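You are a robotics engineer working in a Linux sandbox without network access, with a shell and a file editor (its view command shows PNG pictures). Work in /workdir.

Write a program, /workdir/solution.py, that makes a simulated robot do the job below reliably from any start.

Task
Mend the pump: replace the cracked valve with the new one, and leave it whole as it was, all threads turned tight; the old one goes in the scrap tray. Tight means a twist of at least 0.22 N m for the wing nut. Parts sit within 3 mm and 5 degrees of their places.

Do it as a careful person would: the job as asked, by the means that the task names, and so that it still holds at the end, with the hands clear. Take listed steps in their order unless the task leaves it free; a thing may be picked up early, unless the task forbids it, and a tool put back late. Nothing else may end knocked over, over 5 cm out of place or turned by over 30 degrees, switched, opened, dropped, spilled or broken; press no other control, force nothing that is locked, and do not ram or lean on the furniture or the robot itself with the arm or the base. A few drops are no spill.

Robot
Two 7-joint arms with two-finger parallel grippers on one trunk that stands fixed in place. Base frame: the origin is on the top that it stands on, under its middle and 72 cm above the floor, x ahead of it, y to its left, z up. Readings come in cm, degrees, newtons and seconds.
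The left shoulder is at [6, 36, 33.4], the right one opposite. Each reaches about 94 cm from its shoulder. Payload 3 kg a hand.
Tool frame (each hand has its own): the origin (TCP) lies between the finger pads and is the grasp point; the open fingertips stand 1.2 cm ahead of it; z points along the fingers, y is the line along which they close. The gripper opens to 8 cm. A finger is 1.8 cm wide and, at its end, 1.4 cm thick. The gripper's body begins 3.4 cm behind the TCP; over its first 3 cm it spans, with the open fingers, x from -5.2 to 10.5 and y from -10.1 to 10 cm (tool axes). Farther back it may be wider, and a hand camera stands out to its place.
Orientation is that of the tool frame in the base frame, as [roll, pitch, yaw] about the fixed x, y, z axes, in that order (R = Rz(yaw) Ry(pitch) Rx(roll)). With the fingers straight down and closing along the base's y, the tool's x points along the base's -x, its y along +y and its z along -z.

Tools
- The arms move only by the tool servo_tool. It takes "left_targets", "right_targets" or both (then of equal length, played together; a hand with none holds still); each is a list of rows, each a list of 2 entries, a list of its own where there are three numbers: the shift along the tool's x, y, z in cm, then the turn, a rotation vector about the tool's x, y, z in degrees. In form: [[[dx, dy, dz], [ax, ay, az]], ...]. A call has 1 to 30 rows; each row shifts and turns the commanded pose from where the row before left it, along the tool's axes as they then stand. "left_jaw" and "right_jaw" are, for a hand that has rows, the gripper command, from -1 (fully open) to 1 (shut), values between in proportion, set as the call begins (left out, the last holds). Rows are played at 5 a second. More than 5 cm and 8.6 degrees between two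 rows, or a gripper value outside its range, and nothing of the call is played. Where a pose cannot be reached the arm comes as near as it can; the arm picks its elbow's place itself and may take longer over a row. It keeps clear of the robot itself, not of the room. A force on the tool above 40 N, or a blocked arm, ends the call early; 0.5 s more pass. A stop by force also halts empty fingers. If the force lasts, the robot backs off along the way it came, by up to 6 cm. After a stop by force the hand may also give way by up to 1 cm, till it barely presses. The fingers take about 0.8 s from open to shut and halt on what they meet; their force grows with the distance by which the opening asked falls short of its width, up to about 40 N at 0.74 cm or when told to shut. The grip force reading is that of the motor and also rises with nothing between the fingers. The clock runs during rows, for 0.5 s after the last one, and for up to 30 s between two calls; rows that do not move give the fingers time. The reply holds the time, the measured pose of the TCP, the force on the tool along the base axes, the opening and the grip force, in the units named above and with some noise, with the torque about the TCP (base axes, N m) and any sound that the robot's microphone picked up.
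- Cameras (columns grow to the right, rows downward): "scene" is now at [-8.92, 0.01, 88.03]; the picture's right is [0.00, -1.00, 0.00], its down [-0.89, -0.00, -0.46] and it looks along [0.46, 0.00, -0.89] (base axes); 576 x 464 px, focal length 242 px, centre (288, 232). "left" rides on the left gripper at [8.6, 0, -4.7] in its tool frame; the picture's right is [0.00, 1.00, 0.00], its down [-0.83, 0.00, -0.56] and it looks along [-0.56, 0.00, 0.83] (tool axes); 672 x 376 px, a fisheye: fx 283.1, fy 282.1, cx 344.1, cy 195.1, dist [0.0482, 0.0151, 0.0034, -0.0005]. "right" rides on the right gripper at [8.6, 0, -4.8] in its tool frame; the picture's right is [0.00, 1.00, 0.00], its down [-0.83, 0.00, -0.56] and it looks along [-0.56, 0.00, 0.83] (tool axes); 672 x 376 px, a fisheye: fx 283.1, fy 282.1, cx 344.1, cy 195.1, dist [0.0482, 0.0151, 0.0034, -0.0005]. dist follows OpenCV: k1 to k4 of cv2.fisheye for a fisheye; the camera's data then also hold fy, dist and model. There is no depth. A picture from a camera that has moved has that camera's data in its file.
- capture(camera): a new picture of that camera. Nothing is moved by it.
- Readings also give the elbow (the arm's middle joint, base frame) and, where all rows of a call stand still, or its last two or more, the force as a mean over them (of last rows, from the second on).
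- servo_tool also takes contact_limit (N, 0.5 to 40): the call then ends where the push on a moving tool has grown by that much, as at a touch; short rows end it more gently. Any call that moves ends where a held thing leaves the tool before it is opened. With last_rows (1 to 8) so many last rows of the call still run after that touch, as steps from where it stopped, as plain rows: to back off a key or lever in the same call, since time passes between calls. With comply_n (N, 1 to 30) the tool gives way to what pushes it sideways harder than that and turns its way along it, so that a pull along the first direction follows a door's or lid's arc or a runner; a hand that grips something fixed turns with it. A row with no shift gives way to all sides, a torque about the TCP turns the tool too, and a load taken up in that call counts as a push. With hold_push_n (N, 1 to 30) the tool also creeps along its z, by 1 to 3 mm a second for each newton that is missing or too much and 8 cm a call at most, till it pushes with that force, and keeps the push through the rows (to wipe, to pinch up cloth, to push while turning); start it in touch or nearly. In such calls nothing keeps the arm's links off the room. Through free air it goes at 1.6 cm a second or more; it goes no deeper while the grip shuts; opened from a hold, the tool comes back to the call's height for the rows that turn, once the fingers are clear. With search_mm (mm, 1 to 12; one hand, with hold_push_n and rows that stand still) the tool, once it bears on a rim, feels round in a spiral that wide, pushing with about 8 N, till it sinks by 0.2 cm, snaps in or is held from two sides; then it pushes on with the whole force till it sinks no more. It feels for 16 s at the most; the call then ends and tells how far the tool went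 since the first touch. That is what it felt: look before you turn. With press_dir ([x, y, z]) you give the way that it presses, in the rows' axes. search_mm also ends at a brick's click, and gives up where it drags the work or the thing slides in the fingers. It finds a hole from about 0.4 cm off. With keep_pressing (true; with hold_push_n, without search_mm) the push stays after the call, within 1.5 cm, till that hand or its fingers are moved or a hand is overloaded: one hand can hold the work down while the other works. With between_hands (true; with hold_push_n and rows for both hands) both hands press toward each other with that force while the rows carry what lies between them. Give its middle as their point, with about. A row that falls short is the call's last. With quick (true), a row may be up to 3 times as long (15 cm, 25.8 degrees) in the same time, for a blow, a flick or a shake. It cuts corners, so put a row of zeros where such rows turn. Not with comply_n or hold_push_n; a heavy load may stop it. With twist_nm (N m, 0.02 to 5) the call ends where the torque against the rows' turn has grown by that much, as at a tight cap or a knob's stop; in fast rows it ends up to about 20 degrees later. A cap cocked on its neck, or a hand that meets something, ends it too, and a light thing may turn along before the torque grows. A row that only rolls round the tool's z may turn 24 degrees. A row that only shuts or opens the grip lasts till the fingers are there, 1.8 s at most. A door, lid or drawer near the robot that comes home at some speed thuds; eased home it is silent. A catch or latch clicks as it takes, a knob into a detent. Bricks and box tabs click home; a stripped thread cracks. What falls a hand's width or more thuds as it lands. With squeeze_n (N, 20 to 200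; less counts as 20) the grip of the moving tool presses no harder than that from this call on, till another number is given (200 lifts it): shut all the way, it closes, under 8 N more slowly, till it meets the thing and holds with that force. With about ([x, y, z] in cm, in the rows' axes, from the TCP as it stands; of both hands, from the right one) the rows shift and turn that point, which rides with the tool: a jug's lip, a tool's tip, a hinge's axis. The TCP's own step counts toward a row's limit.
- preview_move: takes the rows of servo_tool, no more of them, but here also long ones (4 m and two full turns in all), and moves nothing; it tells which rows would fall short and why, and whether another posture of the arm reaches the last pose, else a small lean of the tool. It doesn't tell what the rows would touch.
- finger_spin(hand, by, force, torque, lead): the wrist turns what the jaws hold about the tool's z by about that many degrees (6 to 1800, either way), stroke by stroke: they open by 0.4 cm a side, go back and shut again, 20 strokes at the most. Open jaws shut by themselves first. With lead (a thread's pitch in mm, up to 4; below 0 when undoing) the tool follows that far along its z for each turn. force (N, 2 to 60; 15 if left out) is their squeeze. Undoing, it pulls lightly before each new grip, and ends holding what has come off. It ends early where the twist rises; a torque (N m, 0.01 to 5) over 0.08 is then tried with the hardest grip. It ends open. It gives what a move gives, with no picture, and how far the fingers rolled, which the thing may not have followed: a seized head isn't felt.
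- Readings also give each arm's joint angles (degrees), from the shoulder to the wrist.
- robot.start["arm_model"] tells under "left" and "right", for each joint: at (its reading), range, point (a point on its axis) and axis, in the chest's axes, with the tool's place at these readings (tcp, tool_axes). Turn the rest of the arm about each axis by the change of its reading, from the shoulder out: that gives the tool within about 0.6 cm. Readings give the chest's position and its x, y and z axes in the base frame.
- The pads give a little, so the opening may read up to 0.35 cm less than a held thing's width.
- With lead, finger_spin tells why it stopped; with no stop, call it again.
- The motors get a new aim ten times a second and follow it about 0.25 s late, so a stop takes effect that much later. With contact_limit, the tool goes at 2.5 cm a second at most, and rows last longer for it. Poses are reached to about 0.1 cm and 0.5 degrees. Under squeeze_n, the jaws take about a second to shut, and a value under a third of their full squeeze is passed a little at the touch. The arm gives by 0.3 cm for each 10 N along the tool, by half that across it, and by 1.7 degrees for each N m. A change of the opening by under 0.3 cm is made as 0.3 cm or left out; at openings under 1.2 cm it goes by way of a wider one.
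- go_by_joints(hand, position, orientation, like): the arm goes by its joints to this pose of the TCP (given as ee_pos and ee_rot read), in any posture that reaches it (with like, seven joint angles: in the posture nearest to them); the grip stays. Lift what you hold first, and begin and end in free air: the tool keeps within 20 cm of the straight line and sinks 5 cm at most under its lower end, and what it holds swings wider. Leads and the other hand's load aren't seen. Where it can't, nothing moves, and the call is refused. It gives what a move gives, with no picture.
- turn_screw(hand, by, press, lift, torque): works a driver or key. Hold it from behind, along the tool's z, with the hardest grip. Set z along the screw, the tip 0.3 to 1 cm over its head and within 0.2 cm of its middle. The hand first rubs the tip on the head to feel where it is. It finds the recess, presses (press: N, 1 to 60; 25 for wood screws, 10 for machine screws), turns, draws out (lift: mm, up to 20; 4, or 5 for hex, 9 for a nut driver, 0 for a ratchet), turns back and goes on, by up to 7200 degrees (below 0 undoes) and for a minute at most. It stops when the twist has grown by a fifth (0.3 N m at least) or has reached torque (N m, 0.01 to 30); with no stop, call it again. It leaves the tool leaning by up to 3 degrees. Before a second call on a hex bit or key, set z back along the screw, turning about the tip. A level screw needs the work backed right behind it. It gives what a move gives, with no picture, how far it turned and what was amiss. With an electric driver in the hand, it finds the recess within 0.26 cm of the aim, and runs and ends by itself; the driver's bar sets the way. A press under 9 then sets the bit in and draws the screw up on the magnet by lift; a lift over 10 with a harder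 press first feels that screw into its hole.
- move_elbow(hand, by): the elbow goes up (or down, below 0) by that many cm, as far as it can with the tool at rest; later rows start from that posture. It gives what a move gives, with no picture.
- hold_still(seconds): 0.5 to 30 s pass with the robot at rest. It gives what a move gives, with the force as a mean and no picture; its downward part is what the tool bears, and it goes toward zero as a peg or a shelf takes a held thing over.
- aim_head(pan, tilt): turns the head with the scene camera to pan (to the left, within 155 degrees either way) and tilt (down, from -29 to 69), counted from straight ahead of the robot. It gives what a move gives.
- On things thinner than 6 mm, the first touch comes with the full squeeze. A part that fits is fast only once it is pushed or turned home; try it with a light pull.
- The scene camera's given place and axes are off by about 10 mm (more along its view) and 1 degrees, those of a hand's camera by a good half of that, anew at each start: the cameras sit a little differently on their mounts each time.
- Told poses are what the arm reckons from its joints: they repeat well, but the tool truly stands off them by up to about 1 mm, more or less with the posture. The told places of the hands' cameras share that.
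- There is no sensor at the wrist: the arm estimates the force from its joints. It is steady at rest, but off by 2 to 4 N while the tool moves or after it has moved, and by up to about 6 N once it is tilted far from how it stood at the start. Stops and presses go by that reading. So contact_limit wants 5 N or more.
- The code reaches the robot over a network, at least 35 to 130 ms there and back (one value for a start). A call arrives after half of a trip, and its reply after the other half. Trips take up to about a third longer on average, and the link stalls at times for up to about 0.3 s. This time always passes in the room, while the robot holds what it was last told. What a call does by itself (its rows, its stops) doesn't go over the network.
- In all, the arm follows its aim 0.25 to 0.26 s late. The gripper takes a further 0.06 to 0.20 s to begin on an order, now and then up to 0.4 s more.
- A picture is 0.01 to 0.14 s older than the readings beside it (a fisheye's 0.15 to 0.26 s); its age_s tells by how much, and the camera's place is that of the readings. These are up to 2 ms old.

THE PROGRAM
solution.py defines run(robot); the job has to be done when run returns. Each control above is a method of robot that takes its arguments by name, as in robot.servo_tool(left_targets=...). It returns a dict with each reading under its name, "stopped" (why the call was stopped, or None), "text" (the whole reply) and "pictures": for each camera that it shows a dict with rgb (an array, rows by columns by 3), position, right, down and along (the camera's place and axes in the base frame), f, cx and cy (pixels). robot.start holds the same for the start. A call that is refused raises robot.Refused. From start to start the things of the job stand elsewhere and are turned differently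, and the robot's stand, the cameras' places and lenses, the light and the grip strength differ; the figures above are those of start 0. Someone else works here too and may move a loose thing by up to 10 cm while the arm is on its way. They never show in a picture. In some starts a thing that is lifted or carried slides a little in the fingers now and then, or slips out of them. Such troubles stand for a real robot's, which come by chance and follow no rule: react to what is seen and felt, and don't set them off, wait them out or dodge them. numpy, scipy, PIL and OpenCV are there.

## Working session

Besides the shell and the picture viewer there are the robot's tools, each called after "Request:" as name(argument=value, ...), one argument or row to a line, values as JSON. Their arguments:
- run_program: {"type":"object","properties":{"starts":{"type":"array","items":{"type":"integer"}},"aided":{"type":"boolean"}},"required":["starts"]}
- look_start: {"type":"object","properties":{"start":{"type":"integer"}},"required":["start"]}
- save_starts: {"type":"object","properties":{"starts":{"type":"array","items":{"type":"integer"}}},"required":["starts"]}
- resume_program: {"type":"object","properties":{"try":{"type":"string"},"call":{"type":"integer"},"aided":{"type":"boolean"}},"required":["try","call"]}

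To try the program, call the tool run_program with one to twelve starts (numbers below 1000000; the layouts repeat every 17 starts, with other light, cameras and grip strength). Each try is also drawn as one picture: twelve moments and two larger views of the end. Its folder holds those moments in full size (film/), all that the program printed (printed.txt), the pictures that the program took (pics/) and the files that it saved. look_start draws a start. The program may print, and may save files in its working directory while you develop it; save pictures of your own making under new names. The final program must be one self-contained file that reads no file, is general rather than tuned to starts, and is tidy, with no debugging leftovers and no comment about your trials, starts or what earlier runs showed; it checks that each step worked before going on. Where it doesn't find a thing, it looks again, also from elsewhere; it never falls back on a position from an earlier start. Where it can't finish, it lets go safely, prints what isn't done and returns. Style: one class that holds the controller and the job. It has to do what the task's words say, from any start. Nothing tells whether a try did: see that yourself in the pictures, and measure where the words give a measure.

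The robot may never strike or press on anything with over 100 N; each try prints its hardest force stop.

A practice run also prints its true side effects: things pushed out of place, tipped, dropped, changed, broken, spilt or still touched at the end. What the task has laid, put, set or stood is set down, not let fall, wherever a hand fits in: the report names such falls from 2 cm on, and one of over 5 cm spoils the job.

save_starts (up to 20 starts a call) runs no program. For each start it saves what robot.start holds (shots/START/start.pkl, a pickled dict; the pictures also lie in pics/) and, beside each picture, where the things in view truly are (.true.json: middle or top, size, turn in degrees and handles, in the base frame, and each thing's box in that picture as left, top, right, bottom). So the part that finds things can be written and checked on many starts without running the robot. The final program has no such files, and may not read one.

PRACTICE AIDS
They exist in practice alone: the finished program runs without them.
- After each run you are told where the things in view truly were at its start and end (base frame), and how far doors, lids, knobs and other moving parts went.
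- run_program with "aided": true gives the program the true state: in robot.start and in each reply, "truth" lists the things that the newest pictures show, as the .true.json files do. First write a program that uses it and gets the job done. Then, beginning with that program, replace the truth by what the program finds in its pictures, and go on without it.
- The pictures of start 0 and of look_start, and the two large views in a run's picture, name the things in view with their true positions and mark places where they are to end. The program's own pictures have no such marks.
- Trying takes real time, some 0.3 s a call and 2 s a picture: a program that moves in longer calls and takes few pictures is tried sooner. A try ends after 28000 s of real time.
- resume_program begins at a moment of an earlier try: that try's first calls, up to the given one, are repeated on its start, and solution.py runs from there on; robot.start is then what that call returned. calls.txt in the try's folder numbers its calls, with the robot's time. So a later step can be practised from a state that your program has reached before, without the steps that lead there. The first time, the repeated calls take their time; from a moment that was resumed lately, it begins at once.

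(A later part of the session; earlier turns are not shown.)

```bash
cd /workdir; sed -n 481,942p src/d_job.py
```

```text
            else:
                self.upset.add(name)
        if name not in self.fitted:
            self.find(name, last)
        del self.released[name]

    # ---------------------------------------------------------------------------------- surveying

    def find_pump(self):
        """Finds the pump roughly with the head's camera; gives that view."""
        pan, tilt = self.state['head pan, tilt']
        for aim in (None, (0, 65), (30, 60), (-30, 60)):
            if aim:
                self.call('aim_head', pan=aim[0], tilt=aim[1])
            view = self.look('scene')
            view = view._replace(hidden=shadow_mask(view.lens, view.camera, view.robot[len(MAST):]))
            frame, score, _ = locate(self.pump_model(), [pose(20, 0, rz=yaw) for yaw in range(0, 360, 10)],
                                     (26, 36, 0), 1.0, [(0, 0, 10)], view, ON_TABLE)
            if score > 0.3:
                self.place_pump(frame)
                return view
        raise RuntimeError('cannot find the pump')

    def calibrate(self):
        """Looks at the pump from several sides, and so learns its exact place and how the hand's camera sits."""
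        model, views, sights = self.pump_model(), [], []
        for yaw in (70, 160, 115, 90, 180):
            above = self.places['foot'][:3, 3]
            self.reach([[hand_at(above + (0, 0, 34), yaw + turn) @ pose(x=back)]
                        for back in (4, 8, 12) for turn in (0, -15, 15)], 0.5 * np.arange(9), 8.0)
            view = self.screened(self.look(), self.fitted, self.places['foot'])
            guesses = [self.places['foot'] @ pose(rz=turn) for turn in (-8, -4, 0, 4, 8)]
            frame, score, share = locate(model, guesses, (6, 6, 2.4), 0.6, [(0, 0, 4)], view, (1, 1, 1, 1, 1, 2))
            if score > 0.3 and share > 0.6:
                views.append(view)
                sights.append(frame)
                self.place_pump(pose(*frame[:2, 3], rz=bearing(frame[:3, 0])))
            if len(views) == 3:
                break
        else:
            raise RuntimeError('cannot see the pump well enough')

        def misfit(guess):
            corners, pump = block((-6, 6), (-3, 3), (2, 20)), pose(*guess[:2], rz=guess[2])
            return np.concatenate([guess[3:], *(6 * (apply(view.camera @ pose(*guess[3:]) @ inv(view.camera) @ frame, corners)
                                                    - apply(pump, corners)).ravel() for view, frame in zip(views, sights))])

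        best = least_squares(misfit, np.r_[twist(self.places['foot'])[[0, 1, 5]], np.zeros(6)], loss='soft_l1').x
        views = [view._replace(camera=view.camera @ pose(*best[3:])) for view in views]
        frame, change, share = fit(model, pose(*best[:2], rz=best[2]), views, (1, 1, 0.001, 0.01, 0.01, 2), (0.5,) * 6)
        if share < 0.6:
            raise RuntimeError('the views of the pump do not agree')
        self.mounts['right'] = self.mounts['right'] @ pose(*best[3:]) @ pose(*change)
        self.place_pump(frame)

    def find_table(self, view):
        """Notes where the table is bare, and where it ends at the wall."""
        spots = lattice((40, 40, 0), 1) + (50, -15, 0)
        cells, seen = in_sight(self.screened(view), spots)
        top = seen & (cv2.blur(view.colours['table'], (5, 5))[cells] > 0.2)
        self.bare = spots[cKDTree(spots[~top]).query(spots)[0] > 6]
        if not len(self.bare):
            raise RuntimeError('cannot see a free place on the table')
        self.wall = np.median([self.bare[self.bare[:, 1] == y, 0].max() for y in set(self.bare[:, 1])]) + 6

    def survey(self):
        view = self.find_pump()
        self.find_table(view)
        rough = self.places['foot']
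        self.park_left_arm()
        self.calibrate()
        exact = self.places['foot']
        seen, true = (unit(apply(inv(view.camera) @ frame, (0, 0, 12))) for frame in (rough, exact))
        turn = pose(0, 0, 0, *np.degrees(np.cross(seen, true)))
        self.mounts['scene'] = self.mounts['scene'] @ turn
        view = view._replace(camera=view.camera @ turn)
        for name in ('leaflet', 'new valve', 'tray'):
            if not self.sight(name, view):
                self.find(name)
        self.find_table(view)

    # ----------------------------------------------------------------------------------- handling

    def stances(self, name, grip):
        """The poses in which a part in this grip can be left at the origin, the most upright first. Where the hand
        cannot lean far enough, a big part is laid down, and a small one let go at a tilt, to tip onto its foot."""
        if name in BIG:
            turns = (pose(rx=tilt) @ pose(rz=spin) for tilt, spin in [(0, 0), *LOOSE[name].rests])
        else:
            axis = unit(np.cross(grip[:3, 2], (0, 0, -1)))
            turns = (pose(0, 0, 0, *angle * axis) for angle in range(0, 181, 5))
        for turn in turns:
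            stance = self.resting(name, turn, (0, 0, 0))
            lift = max(0.4 - body_height(stance @ grip), -tips_height(stance @ grip), 0)
            if lift < 1.2 and tilt_of(stance @ grip) > 100:
                yield up(stance, lift)

    def holds(self, name, place):
        """The poses of the hand that can take a part which rests like this, and their costs.
        A lying part is best taken from the side of its top, so that it can then be stood up."""
        hands, costs, tilt = [], [], tilt_of(place)
        if tilt < 15:
            wanted = self.seat_grips.get(kind(name), [])
            grips, leans = grips_for(name, (0, -20, 20, -30, 30, 40, 50), (0,) if name in NUTS else (0, -10, 10))
            hands, costs = list(place @ np.array(wanted + grips)), [0] * len(wanted) + [4 + lean for lean in leans]
        waists = next(points for limit, points in LOOSE[kind(name)].waists.items() if tilt <= limit)
        turns = (0, 180) if name in BIG and tilt < 165 else range(0, 360, 15)
        for waist, turn, pitch in product(waists, turns, (-25, -15, 0, 15, 30, 45, 55, 65)):
            hand = hand_at(apply(place, waist), bearing(place[:3, 2]) + turn, pitch) @ pose(z=-0.4)
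            hands.append(up(hand, max(self.floor(hand[:3, 3]) - tips_height(hand), 0)))
            grip = inv(place) @ hands[-1]
            stance = next(self.stances(name, grip), place)
            costs.append(12 + 0.3 * tilt_of(stance) + 10 * abs(grip[2, 1]) + 0.03 * abs(pitch))
        return hands, costs

    def take(self, name, goal, back=(0, 0, 1)):
        """Comes to a part from above or from that side, shuts the fingers on it and makes sure that they hold it."""
        back, opening = np.array(back), self.width
        start = pose(*back * (back @ (self.tool - goal)[:3, 3])) @ goal
        self.settle(start)
        self.move(pose(*back * 3) @ goal, 2.0)
        stopped = self.play(straight(self.tool, goal, 1.0), contact_limit=12)
        if close(self.tool, goal, 0.4 if stopped else 1.0, 4):
            self.play([self.tool], opening=0)
            if abs(self.width - PARTS[name].width) < 0.5 or name not in self.fitted and self.width > 0.2:
                return inv(self.places[name]) @ self.tool @ pose(y=(inv(self.tool) @ goal)[1, 3])
        self.set_jaws(opening)
        self.move(start, 2.0)
        self.upset.update({name} - set(self.fitted))
        raise RuntimeError(f'the fingers missed the {name}')

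    def hold(self, name, grip):
        self.held, self.grip, self.held_width = name, grip, self.width
        self.slipped.discard(name)
        del self.places[name]

    def let_go(self, way):
        """Opens the fingers and draws the hand back."""
        self.release()
        self.set_jaws(self.width + 1.8)
        self.move(self.tool @ pose(z=-way), 2.0)

    def pick(self, name):
        """Takes a part off the table, wherever it is by now. If the right hand has no way to it even after
        a second look, the left one takes it where it was last seen."""
        stuck = 0
        for _ in range(TRIES):
            if stuck == 2:
                self.change_hands()
            hands, costs = self.holds(name, self.places[name])
            index = self.approach([[hand @ pose(z=-rest) for rest in (6, 3, 0)] for hand in hands], costs,
                                  LOOSE[kind(name)].opening, [name, 'table'])
            if self.hand == 'right':
                self.find(name, self.places[name])
            elif index is None:
                break
            if index is None:
                stuck += 1
                continue
            aim = self.tool @ pose(z=6)
            near = [hand for hand, cost in zip(*self.holds(name, self.places[name]))
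                    if cost < costs[index] + 2 and close(hand, aim, 1.0, 10)]
            if near:
                goal = min(near, key=lambda hand: apart(hand, aim)[1])
                self.hold(name, self.take(name, goal, -goal[:3, 2]))
                self.rise(3.0)
                return
        raise RuntimeError(f'the hand cannot get at the {name}')

    def set_down(self, target):
        """Lowers the held part onto a pose that it is over, till it touches."""
        if self.hand == 'right':
            self.sight_load(self.look())
        if tilt_of(target) > 5:
            self.upset.add(self.held)
        self.move(up(target @ self.grip, 1.0), 1.0, contact_limit=15)
        self.play(straight(self.tool, up(target @ self.grip, -0.05), 0.25), contact_limit=6)
        self.let_go(6.0)

    def routes_down(self, targets, height):
        """For each pose of the held part, the hand's way down to it and back out."""
        return [descent(target @ self.grip, height) + [target @ self.grip @ pose(z=-6)] for target in targets]

    def put_aside(self):
        """Stands the held part on bare table, away from the rest, and turned so that it can well be taken again."""
        name, spots = self.held, self.bare
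        stances = list(islice(self.stances(name, self.grip), 5 if tilt_of(self.grip) < 165 else 1))
        costs = 0.1 * np.linalg.norm(spots[:, :2] - PARTS[name].aside, axis=1)
        costs += 2 * ((31 if name in BIG else 36) - np.linalg.norm(spots - SHOULDER, axis=1)).clip(0)
        costs += 2 * (spots[:, 0] + 15 - self.wall).clip(0)
        for other, place in self.places.items():
            wanted = 22 if name in BIG or other in BIG else 15 if other == 'tray' or tilt_of(stances[0]) > 60 else 8
            costs = costs + (wanted - np.linalg.norm(spots[:, :2] - place[:2, 3], axis=1)).clip(0)
        best = np.argsort(costs)[:200:12]
        targets, totals = [], []
        for stance, yaw in product(stances, range(0, 360, 20)):
            turned = [pose(*spots[index], rz=yaw) @ stance for index in best]
            swing = abs(wrap(heading(turned[0] @ self.grip) - heading(self.tool)))
            if tilt_of(stance) > 60:  # a leaning hand reaches best from the side, and it did not as the part lay
                trouble = 8 * abs(turned[0][:3, 2] @ unit(spots[best[0]] - SHOULDER)) + 6 * (swing < 40)
            else:
                trouble = wrist_strain(self.holds(name, pose(*spots[best[0]], rz=yaw))[0][0]) + 0.005 * swing
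            targets += turned
            totals += list(costs[best] + 0.3 * tilt_of(stance) + trouble)
        self.set_down(targets[self.reach(self.routes_down(targets, 4.0), totals, self.width, ['table'])])

    def scrap(self):
        """Lays the held valve in the tray, leaning the hand where the arm is cramped."""
        ways = list(product(((0, 0), (2, 1), (2, -1), (-2, 1), (-2, -1)), range(0, 360, 15), (0, 15, 30, 40, -15, -30)))
        costs = [0.06 * abs(pitch) + 0.2 * np.hypot(*spot) for spot, _, pitch in ways]
        for _ in range(TRIES):
            tray = self.places['tray']
            targets = [self.resting(self.held, hand_at((0, 0, 0), yaw, pitch) @ inv(self.grip),
                                    apply(tray, (*spot, FLOORS['tray'][1]))) for spot, yaw, pitch in ways]
            index = self.reach(self.routes_down(targets, 8.0), costs, self.width + 1.3, ['table'])
            self.find('tray', tray)
            if level_gap(tray, self.places['tray']) < 1.5 and close(self.tool, targets[index] @ self.grip, 9, 5):
                self.set_down(pose(*(self.places['tray'] - tray)[:3, 3] / 2) @ targets[index])
                return
        raise RuntimeError('the tray is never where it was seen')

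    def pull_out(self, name):
        """Takes a part by its grip and draws it straight up out of the pump."""
        part = PARTS[name]
        grips, costs = grips_for(name)
        index = self.reach([descent(self.places[name] @ grip, part.clear) for grip in grips], costs, part.opening,
                           self.fitted)
        if name in NUTS:
            self.check_nut(name)
        else:
            self.sight_pump(self.look())
        self.seat_grips.setdefault(kind(name), [grips[index]])
        self.hold(name, self.take(name, self.places[name] @ grips[index]))
        self.fitted.remove(name)
        top = up(self.tool, part.clear)
        if self.play(straight(self.tool, up(self.tool, part.entry + 0.3), 0.4), contact_limit=8 if name in NUTS else 25):
            self.let_go(4.0)
        else:
            self.move(top, 2.0)

    def insert(self):
        """Puts the held part into the pump; with a grip that does not allow that, puts it aside to take it anew."""
        name, part = self.held, PARTS[self.held]
        ways = list(product(range(0, 360, 5), (72, 48))) if name in NUTS else [(0, 0)]
        seats = [self.seat(name) @ pose(rz=yaw) for yaw, _ in ways]
        routes = [descent(seat @ self.grip, part.clear) + stroke(seat, self.grip, turn, 24)[1:]
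                  for seat, (_, turn) in zip(seats, ways)]
        costs = [0.003 * abs(wrap(heading(route[0]) - heading(self.tool))) - 0.1 * turn
                 for route, (_, turn) in zip(routes, ways)]
        proper = (name not in self.upset and abs(self.held_width - part.width) < 0.5 and tilt_of(self.grip) > 163
                  and any(close(self.grip, grip, 1.0, 17) for grip in grips_for(name)[0]))
        index = self.approach(routes, costs, part.opening, self.fitted) if proper else None
        if index is None or not self.lower(seats[index]):
            self.put_aside()

    def lower(self, seat):
        """Lowers the held part, by sight and by touch, into the seat that it is over; says whether it went in."""
        part, in_pump = PARTS[self.held], inv(self.places['foot']) @ seat

        def goal(height=0.0):
            return up(self.places['foot'] @ in_pump @ self.grip, height)

        def height_left():
            view = self.look()
            self.sight_load(view)
            self.sight_pump(view)
            return self.tool[2, 3] - goal()[2, 3]

        legs = [(part.entry + 0.5, -0.1, 0.25)] if part.entry < 5 else [(part.entry + 0.5, 1.0, 0.5), (0.5, -0.1, 0.25)]
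        self.settle(goal(height_left()))
        for _ in range(3):
            self.move(goal(part.entry + 1.0), 2.0)
            for top, bottom, step in legs:
                height_left()
                self.settle(goal(top), 0.05)
                if self.play(straight(self.tool, goal(bottom), step), contact_limit=7):
                    break
            if self.tool[2, 3] - goal()[2, 3] > 0.25:
                self.play([self.tool], hold_push_n=8, search_mm=3, press_dir=(-self.tool[2, :3]).tolist())
            if height_left() < 0.3:
                self.let_go(part.clear)
                return True
            self.rise(goal(part.entry + 1.0)[2, 3] - self.tool[2, 3])
        self.move(goal(part.clear), 2.0)
        return False

    # --------------------------------------------------------------------------------------- nuts

    def check_nut(self, name):
        """Measures a nut from where the hand is; gives its pose."""
        if not self.sight_seat(name, self.look()):
            raise RuntimeError(f'cannot see the {name}')
        return self.places[name]

    def dip(self, name):
        """Lowers the shut fingertips between a nut's wings. Gives the hand's pose that would put them on its axis,
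        and the point of their orbit at which they are."""
        axis = pose(*self.seat(name)[:2, 3], 21.0)
        ways = list(product(range(0, 360, 5), (0, -10, -20)))
        leans = [np.radians(pitch) for _, pitch in ways]
        hands = [hand_at((0, 0, 0), bearing(self.places['foot'][:3, 0]) + yaw, pitch)
                 @ pose(z=(0.7 + 0.9 * np.sin(lean)) / np.cos(lean) - 1.2) for (yaw, pitch), lean in zip(ways, leans)]
        routes = [[up(axis @ hand, 4), *orbit(axis @ hand, np.arange(0.125, 1, 0.25))] for hand in hands]
        costs = [0.08 * abs(pitch) + (wrap(yaw, 90) / 20) ** 2 + 0.002 * abs(wrap(heading(hand) - heading(self.tool)))
                 for (yaw, pitch), hand in zip(ways, hands)]
        hand = hands[self.reach(routes, costs, NUT.opening, self.fitted)]
        nut = self.check_nut(name)
        hand = pose(*nut[:2, 3], 21.0) @ hand
        start = wrap(bearing(nut[:3, 0]) + 90 - heading(hand), 180) / 360
        spot = orbit(hand, [start])[0]
        self.set_jaws(0)
        self.settle(up(spot, self.tool[2, 3] - spot[2, 3]))
        self.move(spot, 1.0, contact_limit=10)
        return hand, start

    def crank(self, hand, start, end, rows_per_turn, **options):
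        """Takes the fingertips round the hub, so that they push a wing ahead of them."""
        return self.play(orbit(hand, np.linspace(start, end, int(abs(end - start) * rows_per_turn) + 2)[1:]), **options)

    def leave_nut(self, name):
        """Eases off the nut, rises and looks at it; gives its height."""
        push = np.array(self.state['right_contact_force']) * (1, 1, 0)
        self.play([pose(*0.03 * push) @ self.tool] + straight(self.tool, up(self.tool, 4.0), 2.0))
        self.set_jaws(NUT.opening)
        return self.check_nut(name)[2, 3]

    def unscrew(self, name):
        """Turns a nut off its thread, and leaves its wings in line with the hand."""
        hand, start = self.dip(name)
        end = round(start + NUT_TURNS + 1.1) - 0.12
        stopped = self.crank(hand, start, start + 0.35, 40) or self.crank(hand, start + 0.35, end, 15)
        if self.leave_nut(name) < YOKE_TOP + 0.35 or stopped:
            raise RuntimeError(f'the {name} does not come loose')

    def run_down(self, name, turns, force=10):
        """Turns a nut on by so many turns, or till it resists with that force; says whether it did resist."""
        hand, start = self.dip(name)
        stopped = self.crank(hand, start, start - turns - 0.15, 20 if force < 20 else 60, contact_limit=force)
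        if self.leave_nut(name) > YOKE_TOP + 0.35:
            raise RuntimeError(f'the {name} is not down on the yoke')
        return bool(stopped)

    def tighten(self, name, torque):
        """Grips a nut by its hub and turns it on, stroke by stroke, till it resists with this torque.
        Where the hand has no room to turn, the fingertips push the wing instead."""
        ways = list(product((0, 180, -20, 160), (0, -10), (96, 72, 48, 24)))
        grips = [hand_at((0, 0, NUT.height), yaw, pitch) for yaw, pitch, _ in ways]
        costs = [0.05 * abs(pitch) - 0.04 * (turn - wrap(yaw, 180)) + 0.05 * abs(wrap(yaw, 180)) for yaw, pitch, turn in ways]
        for _ in range(TRIES):
            nut = self.places[name]
            routes = [[up(nut @ grip, 4), *stroke(nut, grip, turn, 24)] for grip, (*_, turn) in zip(grips, ways)]
            index = self.approach(routes, costs, NUT.opening, self.fitted)
            if index is None:
                if self.run_down(name, 0.5, force=28):
                    return
                continue
            if not close(self.check_nut(name), nut, 1.0, 8):
                continue
            self.take(name, self.places[name] @ grips[index])
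            for _ in range(ways[index][2] // 6):
                stopped = self.play([nudged(self.tool, np.array([0, 0, 0, 0, 0, -6]))] * 3)
                tight = self.state['right_ft_torque'][2] > torque
                if tight or stopped:
                    break
            self.set_jaws(NUT.opening)
            self.rise(4.0)
            if self.check_nut(name)[2, 3] < YOKE_TOP + 0.35 and tight:
                return
        raise RuntimeError(f'the {name} does not get tight')

    # -------------------------------------------------------------------------------------- steps

    def stands_aside(self, name):
        return name not in self.upset | self.slipped and level_gap(self.places[name], self.places['foot']) > 18

    def lies_in_tray(self, name):
        middle = apply(inv(self.places['tray']) @ self.places[name], self.skins[name].mean(0))
        return name not in self.slipped and (np.abs(middle[:2]) < (4.2, 3.2)).all()

    def sits_in_pump(self, name):
        return name in self.fitted and (name in NUTS or close(self.places[name], self.seat(name), 0.4, 5))

    def bring(self, name, arrived, deliver):
        """Fetches a part, from the pump or from the table, and delivers it, till it is seen to have arrived."""
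        for _ in range(TRIES):
            if self.hand == 'left':
                if self.held:
                    self.put_aside()
                self.change_hands()
            if name in self.released:
                self.trace(name)
            if name in self.places and arrived(name):
                return
            if name in self.fitted:
                if name in NUTS:
                    self.unscrew(name)
                self.pull_out(name)
            elif not self.held:
                self.pick(name)
            if self.held and self.hand == 'right':
                deliver()
        raise RuntimeError(f'the {name} does not stay where it is put')

    def withdraw(self):
        self.rise(8.0)

    def steps(self):
        def take_out(name):
            return f'take out the {name}', partial(self.bring, name, self.stands_aside, self.put_aside)

        def put_in(name):
            return f'put in the {name}', partial(self.bring, name, self.sits_in_pump, self.insert)

        def tighten(name, torque):
            return f'tighten the {name}', partial(self.tighten, name, torque)

        return [('find the things', self.survey),
                take_out('plunger'), take_out('near nut'), take_out('far nut'), take_out('barrel'),
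                ('scrap the old valve', partial(self.bring, 'old valve', self.lies_in_tray, self.scrap)),
                put_in('new valve'), put_in('barrel'),
                put_in('far nut'), ('run the far nut down', partial(self.run_down, 'far nut', NUT_TURNS)),
                put_in('near nut'), ('run the near nut down', partial(self.run_down, 'near nut', NUT_TURNS + 2)),
                tighten('near nut', 0.4), tighten('far nut', 0.55), tighten('near nut', 0.55),
                put_in('plunger'), ('clear the hand', self.withdraw)]

    def back_off(self):
        """After a trouble: opens fingers that carry nothing, and goes back up to where the hand came from."""
        if not self.held and self.width > 0.5 and self.state[f'{self.hand}_finger_force'] > 10:
            self.set_jaws(self.width + 1.5)
        self.play(straight(self.tool, up(self.tool, max(self.trail[-1][2, 3] - self.tool[2, 3], 0)), 2.0))
        self.raise_elbow()

    def attempt(self, what, step):
        """Tries a step several times; says whether it worked."""
        for again in range(TRIES):
            try:
                if again:
                    self.back_off()
                step()
                return True
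            except (RuntimeError, self.robot.Refused) as trouble:
                print(f'Trying to {what}: {trouble}')
        return False

    def give_up(self):
        """Sets down what the hand holds and draws the hand away."""
        self.back_off()
        if self.held:
            self.put_aside()
        self.withdraw()

    def run(self):
        steps = self.steps()
        while steps and self.attempt(*steps[0]):
            steps.pop(0)
        if steps:
            self.attempt('let go', self.give_up)
        print('Not done: ' + ', '.join(what for what, _ in steps) if steps else 'The pump is mended.')


def run(robot):
    PumpMender(robot).run()
```

```bash
cd /workdir; cat src/b_vision.py; cat src/z_dev.py; cat dev/exp_drop.py
```

```text
# ----------------------------------------------------------------------------------------- vision

View = namedtuple('View', 'lens camera image colours robot hidden')
Outline = namedtuple('Outline', 'points outward colours')
Sighting = namedtuple('Sighting', 'frame score share')

# log(R/G), log(G/B) and log(G), each less that of the table top: means and spreads
COLOURS = {
    'table': ((-0.02, -0.05, -0.25), (0.07, 0.13, 0.5)),
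    'green': ((-0.45, 0.1, -1.2), (0.2, 0.25, 0.6)),
    'shaded green': ((-0.12, 0.42, -1.5), (0.1, 0.15, 0.4)),
    'wood': ((0.19, 0.22, -0.6), (0.07, 0.12, 0.5)),
    'brass': ((0.2, 0.8, -0.8), (0.13, 0.3, 0.7)),
    'orange': ((0.38, 0.35, -0.7), (0.11, 0.2, 0.5)),
    'rust': ((0.48, 0.09, -0.9), (0.12, 0.13, 0.55)),
    'rubber': ((0.08, -0.1, -1.35), (0.1, 0.14, 0.5)),
}


def tints(image):
    logs = np.log(image + 6)
    return np.stack([logs[..., 0] - logs[..., 1], logs[..., 1] - logs[..., 2], logs[..., 1]], -1)


def colour_chances(image, table, rim):
    """For each colour, a picture of how likely each pixel is to have it.
    Steel and paper only show by being darker, and bluer, than what is around them."""
    seen = tints(cv2.GaussianBlur(image, (0, 0), 0.6)) - table
    fits = np.array([np.exp(-0.5 * (((seen - mean) / spread) ** 2).sum(-1)) for mean, spread in COLOURS.values()])
    rims = cv2.morphologyEx(seen[..., 2], cv2.MORPH_BLACKHAT, np.ones((rim, rim), np.uint8))
    grey = -6 * seen[..., :2].sum(-1)
    chances = dict(zip(COLOURS, fits / (fits.sum(0) + 0.02)))
    return dict(chances, green=chances['green'] + chances['shaded green'], paper=grey.clip(-0.5, 1.5),
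                steel=(2.5 * rims).clip(max=0.6) + 0.6 * grey.clip(-0.5, 2.5))


def project(lens, points):
    """Pixels of points in the camera's frame, and whether they are in the picture."""
    across = np.hypot(points[..., 0], points[..., 1]) + 1e-9
    angle = np.arctan2(across, points[..., 2])
    if 'dist' in lens:
        scale = angle * np.polyval([*lens['dist'][::-1], 1], angle.clip(max=1.5) ** 2) / across
    else:
        scale = np.tan(angle.clip(max=1.4)) / across
    pixels = points[..., :2] * scale[..., None] * (lens['f'], lens.get('fy', lens['f'])) + (lens['cx'], lens['cy'])
    size = np.array(lens['rgb'].shape[1::-1])
    return pixels, (angle < 1.03) & ((pixels > 3) & (pixels < size - 4)).all(-1)


def shadow_mask(lens, camera, clouds):
    """The pixels behind convex things, each given by its corners."""
    mask = np.zeros(lens['rgb'].shape[:2], np.uint8)
    for cloud in clouds:
        points = apply(inv(camera), cloud)
        if (points[:, 2] > 0).mean() > 0.5:
            cv2.fillConvexPoly(mask, cv2.convexHull(project(lens, points)[0].round().astype(np.int32)), 1)
    return cv2.dilate(mask, np.ones((3, 3), np.uint8)) > 0


def in_sight(view, points):
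    """Row and column of points in the base frame, and whether nothing known hides them."""
    pixels, seen = project(view.lens, apply(inv(view.camera), points))
    cells = tuple(np.moveaxis((pixels * seen[..., None]).round().astype(int), -1, 0)[::-1])
    return cells, seen & ~view.hidden[cells]


def depths(model, eye, points):
    """Where the rays from the eye enter each piece: 1 is at the point, infinity a miss."""
    out = []
    for part in model:
        normals, offsets = part.planes[:, :3], part.planes[:, 3] + 0.02
        rate = (points - eye) @ normals.T
        cross = -(normals @ eye + offsets) / (rate + 1e-12)
        enter, leave = np.where(rate < 0, cross, 0).max(1), np.where(rate < 0, np.inf, cross).min(1)
        out.append(np.where(enter < leave, enter, np.inf))
    return np.array(out)


def outline(model, frame, view, spacing):
    """Points on the model's visible edges, so many pixels apart, each with a one pixel step off its piece."""
    eye = (inv(frame) @ view.camera)[:, 3]
    edges, owners = [], []
    for index, part in enumerate(model):
        facing = part.sides @ eye > 0
        crease = (part.sides[:, 0, :3] * part.sides[:, 1, :3]).sum(1) < 0.7
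        edges.append(part.edges[(facing.sum(1) == 1) | (facing.all(1) & crease)])
        owners += [index] * len(edges[-1])
    edges, eye = np.concatenate(edges), eye[:3]
    rays = unit(edges - eye)
    run = np.r_[0, np.cumsum(np.linalg.norm(rays[:, 1] - rays[:, 0], axis=1)) * view.lens['f'] / spacing]
    at = np.interp(np.arange(0.5, run[-1]), run, np.arange(len(run)))
    first, last = np.moveaxis(edges[at.astype(int)], 1, 0)
    owners = np.array(owners)[at.astype(int)]
    points = first + (last - first) * (at % 1)[:, None]
    outward = unit(np.cross(points - eye, last - first))
    middles = np.array([part.corners.mean(0) for part in model])[owners]
    outward *= (np.sign(((points - middles) * outward).sum(1)) * np.linalg.norm(points - eye, axis=1))[:, None]
    seen = depths(model, eye, points).min(0) > 1
    colours = np.array([part.colour for part in model])[owners]
    return Outline(points[seen], outward[seen] / view.lens['f'], colours[seen])


def colour_probes(model, frame, view, gap):
    """Pairs of points, gap pixels within and without the model's coloured patches, and each patch's colour."""
    line = outline(model, frame, view, 1.5 * gap)
    pairs = line.points + np.array([-gap, gap])[:, None, None] * line.outward
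    eye = (inv(frame) @ view.camera)[:3, 3]
    names = np.array([part.colour for part in model] + [''])
    within, without = (names[np.r_[depths(model, eye, side), np.full((1, len(side)), 9)].argmin(0)] for side in pairs)
    useful = (within == line.colours) & (without != line.colours) & (line.colours != '')
    return apply(frame, pairs[:, useful]), line.colours[useful]


def search(model, guesses, shifts, step, view):
    """Tries each guessed pose at all shifts; gives each at the shift where its coloured patches fit best,
    with a score up to 1, the best first."""
    distance = np.linalg.norm(guesses[0][:3, 3] - view.camera[:3, 3])
    gap = max(1.3, step * view.lens['f'] / distance)
    names = sorted({part.colour for part in model} - {''})
    chances = np.array([cv2.GaussianBlur(view.colours[name], (0, 0), gap / 2.5) for name in names])

    def scores(pairs, colours, moves):
        cells, seen = in_sight(view, pairs + moves[:, None, None])
        found, seen = chances[(np.searchsorted(names, colours), *cells)], seen.all(1)
        return ((found[:, 0] - found[:, 1]).clip(-1, 1) * seen).sum(1) / np.maximum(seen.sum(1), 0.6 * len(colours) + 2)

    best = []
    for guess in guesses:
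        pairs, colours = colour_probes(model, guess, view, gap)
        likely = shifts
        for probes, kept in ((6, 4000), (24, 100), (len(colours) + 1, 1)):
            if len(likely) > kept or kept == 1:
                few = slice(0, None, len(colours) // probes + 1)
                score = np.concatenate([scores(pairs[:, few], colours[few], some)
                                        for some in np.array_split(likely, len(likely) // 2000 + 1)])
                likely = likely[np.argsort(-score)[:kept]]
        best.append((pose(*likely[0]) @ guess, score.max()))
    return sorted(best, key=lambda found: -found[1])


def nearest_edges(image, pixels, normals, reach):
    """How far along its normal each pixel is from an edge in the picture, and that edge's contrast."""
    steps = np.arange(-reach - 1.5, reach + 1.6, 0.5)
    profile = 0
    for aside in (-1.2, 0, 1.2):
        start = pixels + aside * normals[:, ::-1] * (1, -1)
        grid = (start[:, None] + steps[:, None] * normals[:, None]).astype(np.float32)
        profile = profile + cv2.remap(image, grid, None, cv2.INTER_CUBIC, borderMode=cv2.BORDER_REPLICATE) / 3
    slope = np.linalg.norm(profile[:, 4:] - profile[:, :-4], axis=2)
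    contrast = (slope / (np.linalg.norm(profile[:, 4:] + profile[:, :-4], axis=2) / 2 + 30))[:, 1:-1]
    before, here, after, steps = slope[:, :-2], slope[:, 1:-1], slope[:, 2:], steps[3:-3]
    contrast = contrast * ((here >= before) & (here > after))
    best = np.arange(len(here)), (contrast.clip(max=0.3) * np.exp(-0.5 * (steps / (0.6 * reach)) ** 2)).argmax(1)
    bend = np.minimum(before[best] - 2 * here[best] + after[best], -1e-6)
    return steps[best[1]] + 0.25 * ((before[best] - after[best]) / bend).clip(-1, 1), contrast[best]


def fit(model, frame, views, slack, camera_slack=(1e-6,) * 6, reaches=(5, 4, 3, 3, 2, 2)):
    """Fits the model's edges to the pictures. The slacks say how far the pose, and the camera on its mount,
    may be off. Gives the pose, the camera's change and the share of edges that were found."""
    prior = np.diag(1 / np.r_[slack, camera_slack] ** 2)
    change = np.zeros(12)
    for reach in reaches:
        normal, pull, found = prior.copy(), -prior @ change, [False]
        now = nudged(frame, change[:6])
        for view in views:
            line = outline(model, now, view, 3.0)
            seen = in_sight(view, apply(now, line.points))[1]
            if not seen.any():
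                continue
            to_camera = inv(view.camera @ pose(*change[6:]))
            points, outward = apply(now, line.points[seen]), line.outward[seen] @ now[:3, :3].T
            local = apply(to_camera, points)
            pixels = project(view.lens, local)[0]
            along = unit(np.cross(local, outward @ to_camera[:3, :3].T))
            normals = unit(project(view.lens, local + 0.01 * along)[0] - pixels)[:, ::-1] * (1, -1)
            offsets, contrast = nearest_edges(view.image, pixels, normals, reach)
            rate = np.stack([((project(view.lens, local + 1e-4 * axis)[0] - pixels) * normals).sum(1) / 1e-4
                             for axis in np.eye(3)], 1)
            in_base = rate @ to_camera[:3, :3]
            slopes = np.c_[in_base, np.radians(np.cross(points - now[:3, 3], in_base)),
                           -rate, -np.radians(np.cross(local, rate))]
            scale = max(0.6, reach / 3)
            weights = ((contrast - 0.03) / 0.15).clip(0, 1) / (1 + (offsets / scale) ** 2) ** 2 / (3 * scale ** 2)
            normal += slopes.T @ (slopes * weights[:, None])
            pull += slopes.T @ (weights * offsets)
            found += list((np.abs(offsets) < 1.2) & (contrast > 0.05))
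        change += np.linalg.solve(normal, pull)
    return nudged(frame, change[:6]), change[6:], np.mean(found)


def locate(model, guesses, spans, step, turns, view, slack, rivals=1):
    """Searches round the guesses; for so many of the best, narrows the shift and the turns (rotation vectors)
    down and fits the edges. Gives the winner's pose, the score of its colours and the share of its edges."""
    def narrowed(frame, score):
        for part, turn in product((1 / 2, 1 / 4, 1 / 8), turns):
            turned = [nudged(frame, np.r_[0, 0, 0, turn] * part * count) for count in (0, -1, 1, -2, 2)]
            shifts = lattice(np.minimum(spans, 2 * step * part), step * part)
            frame, score = search(model, turned, shifts, step * part, view)[0]
        frame, _, share = fit(model, frame, [view], slack)
        return Sighting(frame, score, share)

    best = search(model, guesses, lattice(spans, step), step, view)[:rivals]
    return max((narrowed(*found) for found in best), key=merit)


def merit(sighting):
    return sighting.score + 2 * sighting.share


def flap_turn(view, frame):
    """How far the new valve is turned from this frame: the cut round its flap is a dark ring, open at the hinge."""
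    rings = np.array([drum(radius, 0.36, 0.36, sides=360)[:360] for radius in np.arange(1.6, 2.0, 0.04)])
    eye = (inv(frame) @ view.camera)[:3, 3]
    seen = in_sight(view, apply(frame, rings))[1].all(0) & (depths(MODELS['new valve'], eye, rings[0]).min(0) > 1)
    pixels = project(view.lens, apply(inv(view.camera) @ frame, rings))[0].astype(np.float32)
    light = cv2.remap(view.image, pixels, None, cv2.INTER_CUBIC).sum(-1) + 10
    depth = 1 - light.min(0) / np.minimum(light[0], light[-1])
    usual = np.percentile(depth[seen], 65) if seen.any() else 0
    cut = (depth.clip(max=usual) - usual / 2) * seen
    hinge = np.abs(wrap(np.arange(360) - np.arange(360)[:, None] - 270)) < 32
    return np.argmin(hinge @ cut)


# ======================================================================== development harness
import os, pickle, sys, time, json, traceback, inspect
np.set_printoptions(precision=2, suppress=True, linewidth=220)
LOG = None
def log(*a):
    print(*a, file=LOG, flush=True)
def f6(T):
    return '-' if T is None else str(twist(T).round(2))
class Proxy:
    def __init__(s, robot): s.r = robot; s.n = 0; s.start = robot.start; s.Refused = robot.Refused
    def __getattr__(s, name):
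        def f(**k):
            s.n += 1
            try: out = getattr(s.r, name)(**k)
            except s.Refused as e:
                log(f'#{s.n} {name} REFUSED {e}'); raise
            who = [fr.function for fr in inspect.stack(0)[1:9] if fr.function not in ('call', 'play', 'travel', 'f', 'attempt', 'run', '<genexpr>')][:3]
            extra = ' | '.join(l for l in out.get('text', '').split('\n') if l and not l.startswith(('left_', 'right_', 't:', 'chest', 'head pan', 'right joints allow')))
            opts = {a: (round(b, 2) if isinstance(b, float) else b) for a, b in k.items() if a not in ('right_targets', 'left_targets', 'position', 'orientation', 'like')}
            if name == 'servo_tool' or name in ('move_elbow', 'go_by_joints', 'finger_spin'):
                h = DEV.hand
                log(f"#{s.n} {out['t']:.1f} {'<'.join(who)} {name if name != 'servo_tool' else len(k.get(h + '_targets', []))} {opts or ''} p{out[h + '_ee_pos']} r{out[h + '_ee_rot']} F{out[h + '_contact_force']} Tz{out[h + '_ft_torque'][2]} w{out[h + '_grip_width']} g{out[h + '_finger_force']} q{np.round(out[h + '_joint angles']).astype(int)} {'STOP ' + str(out['stopped']) if out['stopped'] else ''} {extra[:260]}")
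            elif name == 'preview_move':
                if 'every row' not in extra: log(f'#{s.n} preview {extra[:200]}')
            elif extra and name != 'capture': log(f'#{s.n} {name} {extra[:200]}')
            return out
        return f
_locate, _fit = locate, fit
def mname(model):
    return next((k for k, v in MODELS.items() if v is model), '?')
def locate(model, guesses, spans, *a):
    t = time.process_time(); out = _locate(model, guesses, spans, *a)
    log(f'      locate {mname(model)} span {spans} -> {f6(out[0])} score {out[1]:.2f} share {out[2]:.2f} cpu {time.process_time() - t:.1f}')
    if DEV.views: DEV.views[-1]['fits'].append((mname(model), list(DEV.fitted), tuple(out)))
    return out
KEEP = ('mounts', 'table_tints', 'places', 'fitted', 'seat_grips', 'held', 'grip', 'bare', 'released', 'upset', 'slipped', 'held_width', 'wall', 'trail')
class Dev(PumpMender):
    def __init__(s, robot):
        global LOG, DEV
        LOG = open('log.txt', 'w'); DEV = s
        super().__init__(Proxy(robot)); s.views = []; s.skip = None
        if robot.start['t'] > 0.5:
            snap = pickle.load(open(open('/workdir/dev/resume.txt').read().strip(), 'rb'))
            if 'state' in snap: snap = dict(snap['state'], n=snap['n'], what=None)
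            s.robot.n, s.skip = snap.pop('n'), snap.pop('what'); s.__dict__.update(snap)
    def snapshot(s, what):
        state = {k: v for k, v in s.__dict__.items() if k not in ('robot', 'state', 'skins', 'limits', 'views', 'skip')}
        pickle.dump(dict(state, n=s.robot.n, what=what), open(f'snap_{s.robot.n}.pkl', 'wb'))
    def steps(s):
        steps = super().steps()
        if s.skip: steps = steps[[w for w, _ in steps].index(s.skip):]
        def wrapped(what, step):
            def go():
                log(f'=== {what} (snap_{s.robot.n}) t={s.state["t"]} cpu={time.process_time():.0f}'); s.snapshot(what)
                try: step()
                except Exception as e:
                    log('!!! ', repr(e), [f'{f.name}:{f.lineno}' for f in traceback.extract_tb(e.__traceback__)][1:]); raise
                finally: s.flush()
            return go
        return [(w, wrapped(w, f)) for w, f in steps]
    def flush(s):
        for v in s.views: pickle.dump(v, open(f'view_{v["n"]}.pkl', 'wb'))
        s.views = []
    def look(s, camera='right'):
        s.flush(); v = super().look(camera); truth = s.state.get('truth') or []
        s.views.append(dict(n=s.robot.n, lens=dict(v.lens), camera=v.camera, robot=v.robot, tool=s.tool, width=s.width, truth=truth, fits=[], name=camera, state=pickle.loads(pickle.dumps({k: getattr(s, k) for k in KEEP})), q=s.joints, ql=s.state['left_joint angles']))
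        log(f'   view_{s.robot.n} {camera} ' + ' '.join(f"{t['name'].split()[-1] if 'valve' not in t['name'] else t['name'][:3]}{t.get('centre', t.get('top'))}/{t['yaw']:.0f}/{t.get('tilt', 0):.0f}".replace(' ', '') for t in truth if t['name'] != 'leaflet'))
        return v
    def sight_pump(s, view):
        before = s.places['foot']; super().sight_pump(view); log('      pump', f6(s.places['foot']), 'same' if before is s.places['foot'] else '')
    def sight_load(s, view):
        before = s.grip; log('      load expected at', f6(s.tool @ inv(before))); super().sight_load(view); log('      load moved in hand by', f6(inv(s.grip) @ before))
        if s.views: s.views[-1]['fits'].append((s.held, list(s.fitted), (s.tool @ inv(s.grip), 0, 0)))
    def calibrate(s):
        super().calibrate(); log('      calibrated', f6(s.places['foot']), 'mount', f6(s.mounts['right']))
    def approach(s, routes, costs, opening, touching=()):
        t = time.process_time(); i = super().approach(routes, costs, opening, touching)
        if i is None: log('      reach NONE of', len(routes), 'best room', s.rooms_along(routes, opening, touching).max().round(1)); return i
        g = min(routes[i], key=lambda T: round(T[2, 3], 2))
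        r = s.rehearse(s.joints[None], [routes[i]], opening, touching).min()
        log(f'      reach {g[:3, 3]} yaw {heading(g) % 360:.0f} lean {twist(inv(hand_at((0, 0, 0), heading(g))) @ g)[3:5]} room {r:.1f} of {len(routes)} cpu {time.process_time() - t:.1f}')
        return i
    def sight(s, name, view, *a):
        ok = super().sight(name, view, *a); T = s.places.get(name)
        log(f'      sight {name}', f'{T[:3, 3]} yaw {bearing(T[:3, 0]):.0f} tilt {tilt_of(T):.0f}' if ok else 'NONE', 'upset' if name in s.upset else '')
        if s.views: s.views[-1]['fits'].append((name, list(s.fitted), (T if ok else np.eye(4), 0, 0)))
        return ok
    def sight_seat(s, name, view):
        ok = super().sight_seat(name, view); log(f'      seat {name}', f6(inv(s.seat(name)) @ s.places[name]) if ok else 'NONE'); return ok
def run(robot):
    global TRIES
    d = Dev(robot)
    try: d.run()
    except Exception as e:
        log(traceback.format_exc()); print('CRASH', repr(e)[:150])
    finally:
        d.flush(); import resource; log('END', d.state['t'], 'cpu', time.process_time(), 'MB', resource.getrusage(0).ru_maxrss // 1024)
class Dev(Dev):
    drops = 0
    def attempt(s, what, step):
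        if not hasattr(s, 'rng'):
            s.rng = np.random.default_rng(int(abs(s.robot.start['pictures']['scene']['f'] + s.robot.start['right_ee_pos'][0]) * 1e4)); s.late = s.rng.random() < 0.4
        s.what, s.drops, t = what, 0, s.state['t']
        ok = super().attempt(what, step); log('RESULT', what, 'ok' if ok else 'FAILED', s.drops, round(s.state['t'] - t)); return ok
    def travel(s, poses, **options):
        if s.held and not s.skip and s.hand == 'right' and len(poses) > 7 and s.drops < (2 if s.held in NUTS else 1) and not (s.late and 'take out' in s.what) and s.held not in s.upset and s.what != 'let go' and level_gap(poses[0], poses[-1]) > 8:
            if s.rng.random() < (0.75 if s.held in NUTS else 0.3 if s.held == 'plunger' else 0.6):
                s.drops += 1; k = s.rng.integers(2, min(len(poses) - 3, 14))
                s.play(poses[:k]); name = s.held; s.upset.add(name); s.slipped.add(name); s.held = None
                s.play(poses[k:k + 3], opening=s.width + 2); s.held = name; s.release()
                log('DROP', name, f6(s.released[name])); raise RuntimeError(f'the {name} slipped (test)')
        super().travel(poses, **options)
```

```bash
cd /workdir; cat dev/sub.py dev/ev.sh dev/f.sh dev/why.py dev/terms.py dev/off.py dev/t3.py; cat dev/crop.py; ls runs | tail -15
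```

```text
def sub(path, *pairs):
    s=open(path).read()
    for a,b in zip(pairs[::2],pairs[1::2]):
        assert s.count(a)==1,(s.count(a),a)
        s=s.replace(a,b)
    open(path,'w').write(s)
J='/workdir/src/d_job.py'; A='/workdir/src/a_shapes.py'; B='/workdir/src/b_vision.py'; C='/workdir/src/c_arm.py'; Z='/workdir/src/z_dev.py'
#!/bin/bash
# ev.sh run "step text" key [n] [w]: events of a step from its first trouble on; key = truth label prefix
awk -v s="=== $2" 'index($0,s)==1{on=1} on&&/^DROP|^!!!/{d=1} on&&d{print} on&&/^RESULT/{exit}' /workdir/runs/$1/log.txt | grep -v "^#[0-9]* [0-9.]* \(go_by_joints\|raise_elbow\|move<settle\|set_jaws\|move<rise\|move<let_go\|approach\|reach\|pick \|outlooks\|trace\|back_off\|move<take\|move<set_down\)[^S]*$\|locate\|(test)\|^===\|load exp\|pump \[\|hold_still" | sed -e 's/the commanded pose is now the measured one//; s/(right hand)//; s/, /,/g; s/  */ /g; s/ Tz[-0-9.]*//; s/ F\[[^]]*\]//; s/ g[0-9.]* q\[[^]]*\]//; s/ cpu [0-9.]*//; s/.right_jaw.: /jaw/; s/.contact_limit.: /lim/; s/ r\[[^]]*\]//; s/RuntimeError//; s/stops so far.*//' | awk -v k="$3" '/^ view_/{o=" " $1 ($2=="scene"?" S":""); for(i=3;i<=NF;i++) if(index($i,k)==1) o=o " " $i; printf "%s", o; v=1; next} {print; v=0}' | head -${4:-30} | cut -c1-${5:-170}
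#!/bin/bash
# f.sh run from to [width]: compact log
/workdir/dev/lg.sh $1 $2 $3 999 | sed -e 's/ Tz[-0-9.]*//; s/ barrel\[[^ ]*//; s/ plunger\[[^ ]*//; s/ F\[[^]]*\]//; s/approach<approach<//; s/go_by_joints<//; s/ go_by_joints {.hand.: .right.}//; s/ g[0-9.]* q/ q/; s/ cpu [0-9.]*//; s/.right_jaw.: /jaw/; s/.contact_limit.: /lim/' | cut -c1-${4:-160}
exec(open('/workdir/dev/terms.py').read())
def why(p,name,n=6):
    m,v,d=from_view(f'/workdir/runs/{p}.pkl'); T=[f for f in d['fits'] if f[0]==name][-1][2][0]; m.places[name]=T
    print(p,T[:3,3],round(tilt_of(T)),'wall',m.wall,{k:v[:2,3].round() for k,v in m.places.items() if k not in m.fitted or k=='foot'})
    hands,costs=m.holds(name,T); routes=[[h@pose(z=-r) for r in(6,3,0)] for h in hands]; o=LOOSE[kind(name)].opening; rooms=m.rooms_along(routes,o,[name,'table'])
    for k in np.argsort(-rooms)[:n]: print('  ',round(heading(hands[k])),twist(inv(hand_at((0,0,0),heading(hands[k])))@hands[k])[4].round(),terms(m,routes[k],o,[name,'table']))
if __name__=='__main__': why('023_start133/view_148','far nut',10)
"""terms(m, routes, opening, touching): which term limits the room of each route"""
exec(open('/workdir/dev/off.py').read())
import inspect,textwrap,re
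NAMES='things tips load loadmast loadtable mast table wall elbow other self'.split()
def _mk():
    src=open('/workdir/src/d_job.py').read(); a=src.index('    def room(self'); b=src.index('    def rehearse')
    s=textwrap.dedent(src[a:b]).replace('return np.min([','return np.array([').replace('], 0).clip(max=4)','])'); g={}; exec(s,globals(),g); return g['room']
room_terms=_mk()
def terms(m,route,opening,touching):
    q=np.array([rough_posture(route[0])]); Q=[]
    for i,T in enumerate(route):
        q,ok=follow(q,T[None],m.limits,4 if i else 25); Q.append(q[0])
        if not ok[0]: return f'unreachable at {i} q {q[0].round()}'
    t=room_terms(m,np.array(Q),opening,touching).min(1)
    return ' '.join(f'{NAMES[k]} {t[k]:.1f}' for k in np.argsort(t)[:3] if t[k]<2)+f' q {Q[-1].round()}'
"""offline: the real class on saved pictures"""
exec(open('/workdir/dev/lib.py').read()); exec(open('/workdir/src/d_job.py').read())
LAST=[]
_locate=locate
def locate(*a):
    t=time.time(); r=_locate(*a); LAST.append((r,time.time()-t)); return r
def last():
    (T,sc,sh),t=LAST[-1]; return f'{twist(T)[[0,1,2,5]].round(2)} tilt {tilt_of(T):.1f} sc {sc:.2f} sh {sh:.2f} {t:.1f}s'
class Still:
    def __init__(s,start): s.start=start
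    def capture(s,camera): return {}
    def hold_still(s,**k): return {}
_m=None
def mender(st=None):
    global _m
    import copy
    if _m is None: _m=PumpMender(Still(L('/workdir/shots/0/start.pkl')))
    m=copy.copy(_m); m.mounts={'scene':np.eye(4),'right':np.eye(4)}; m.table_tints={}; m.places={}; m.fitted=list(_m.fitted)
    if st: m.state=dict(st)
    return m
def from_view(path):
    v,d=V(path); m=mender(); m.__dict__.update(d['state']); T=d['tool']
    m.state={'right_ee_pos':T[:3,3],'right_ee_rot':Rotation.from_matrix(T[:3,:3]).as_euler('xyz',degrees=True),'right_joint angles':d['q'],'left_joint angles':d['ql'],'right_grip_width':d['width'],'pictures':{d['name']:d['lens']}}
    return m,m.look(d['name']),d
def from_shot(i):
    m=mender(L(f'/workdir/shots/{i}/start.pkl')); d=things(i); view=m.find_pump(); rough=m.places['foot']; exact=pose(*d['pump plunger']['centre'][:2],rz=90); m.place_pump(exact)
    seen,true=(unit(apply(inv(view.camera)@f,(0,0,12))) for f in(rough,exact)); turn=pose(0,0,0,*np.degrees(np.cross(seen,true)))
    return m,view._replace(camera=view.camera@turn),d
exec(open('/workdir/dev/off.py').read())
import re
def at_snap(run,n):
    m=mender(); s=L(f'/workdir/runs/{run}/snap_{n}.pkl'); m.__dict__.update(s)
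    ls=[l for l in open(f'/workdir/runs/{run}/log.txt') if re.match(r'#\d+ [\d.]+ .* p\[',l) and int(l.split()[0][1:])<=n]; l=ls[-1]
    g=lambda k:[float(x) for x in re.search(rf' {k}\[([^]]*)\]',l).group(1).replace(',',' ').split()]
    vs=sorted((int(re.search(r'view_(\d+)',p).group(1)),p) for p in glob.glob(f'/workdir/runs/{run}/view_*.pkl')); d=L([p for k,p in vs if k<=n][-1])
    m.state={'right_ee_pos':g('p'),'right_ee_rot':g('r'),'right_joint angles':g('q'),'left_joint angles':d['ql'],'right_grip_width':float(re.search(r' w([\d.]+)',l).group(1))}
    return m
if __name__=='__main__':
  for run,n in (('019_start103',191),('019_start113',179)):
    m=at_snap(run,n); print(twist(m.tool),heading(m.tool),m.joints,m.room(m.joints[None],m.width,()))
    target=hand_at((17.4,-2.5,8.35),100)
    for h in (12,19,26,33):
      for b in (0,12):
        w=swing_over(m.tool,target,wrap(100-heading(m.tool)),h,b); print(h,b,m.rehearse(m.joints[None],[w],m.width)[0].round(1))
"""crop.py key run/n ...: crops round the true place of a thing, without marks (left) """
exec(open('/workdir/dev/lib.py').read())
ims=[]; key=sys.argv[1].replace('_',' ')
for a in sys.argv[2:]:
    run,n=a.split('/'); n,*r=n.split(':'); r=int(r[0]) if r else 60; v,d=V(f'/workdir/runs/{run}/view_{n}.pkl')
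    ts=[t for t in d['truth'] if key in t['name']]; t=min(ts,key=lambda t:t['centre'][2]); c=project(v.lens,apply(inv(v.camera),t['centre']))[0].astype(int)
    im=cv2.copyMakeBorder(v.lens['rgb'][:,:,::-1],r,r,r,r,cv2.BORDER_CONSTANT)[c[1]:c[1]+2*r,c[0]:c[0]+2*r]
    im=cv2.resize(im,(420,420),interpolation=cv2.INTER_CUBIC); cv2.putText(im,a[-7:],(5,20),0,.6,(0,0,255),2); ims.append(im)
montage(ims,3)
022_start129
022_start130
022_start131
023_start132
023_start133
023_start134
023_start135
023_start136
023_start137
023_start138
023_start139
023_start140
023_start141
023_start142
023_start143
```

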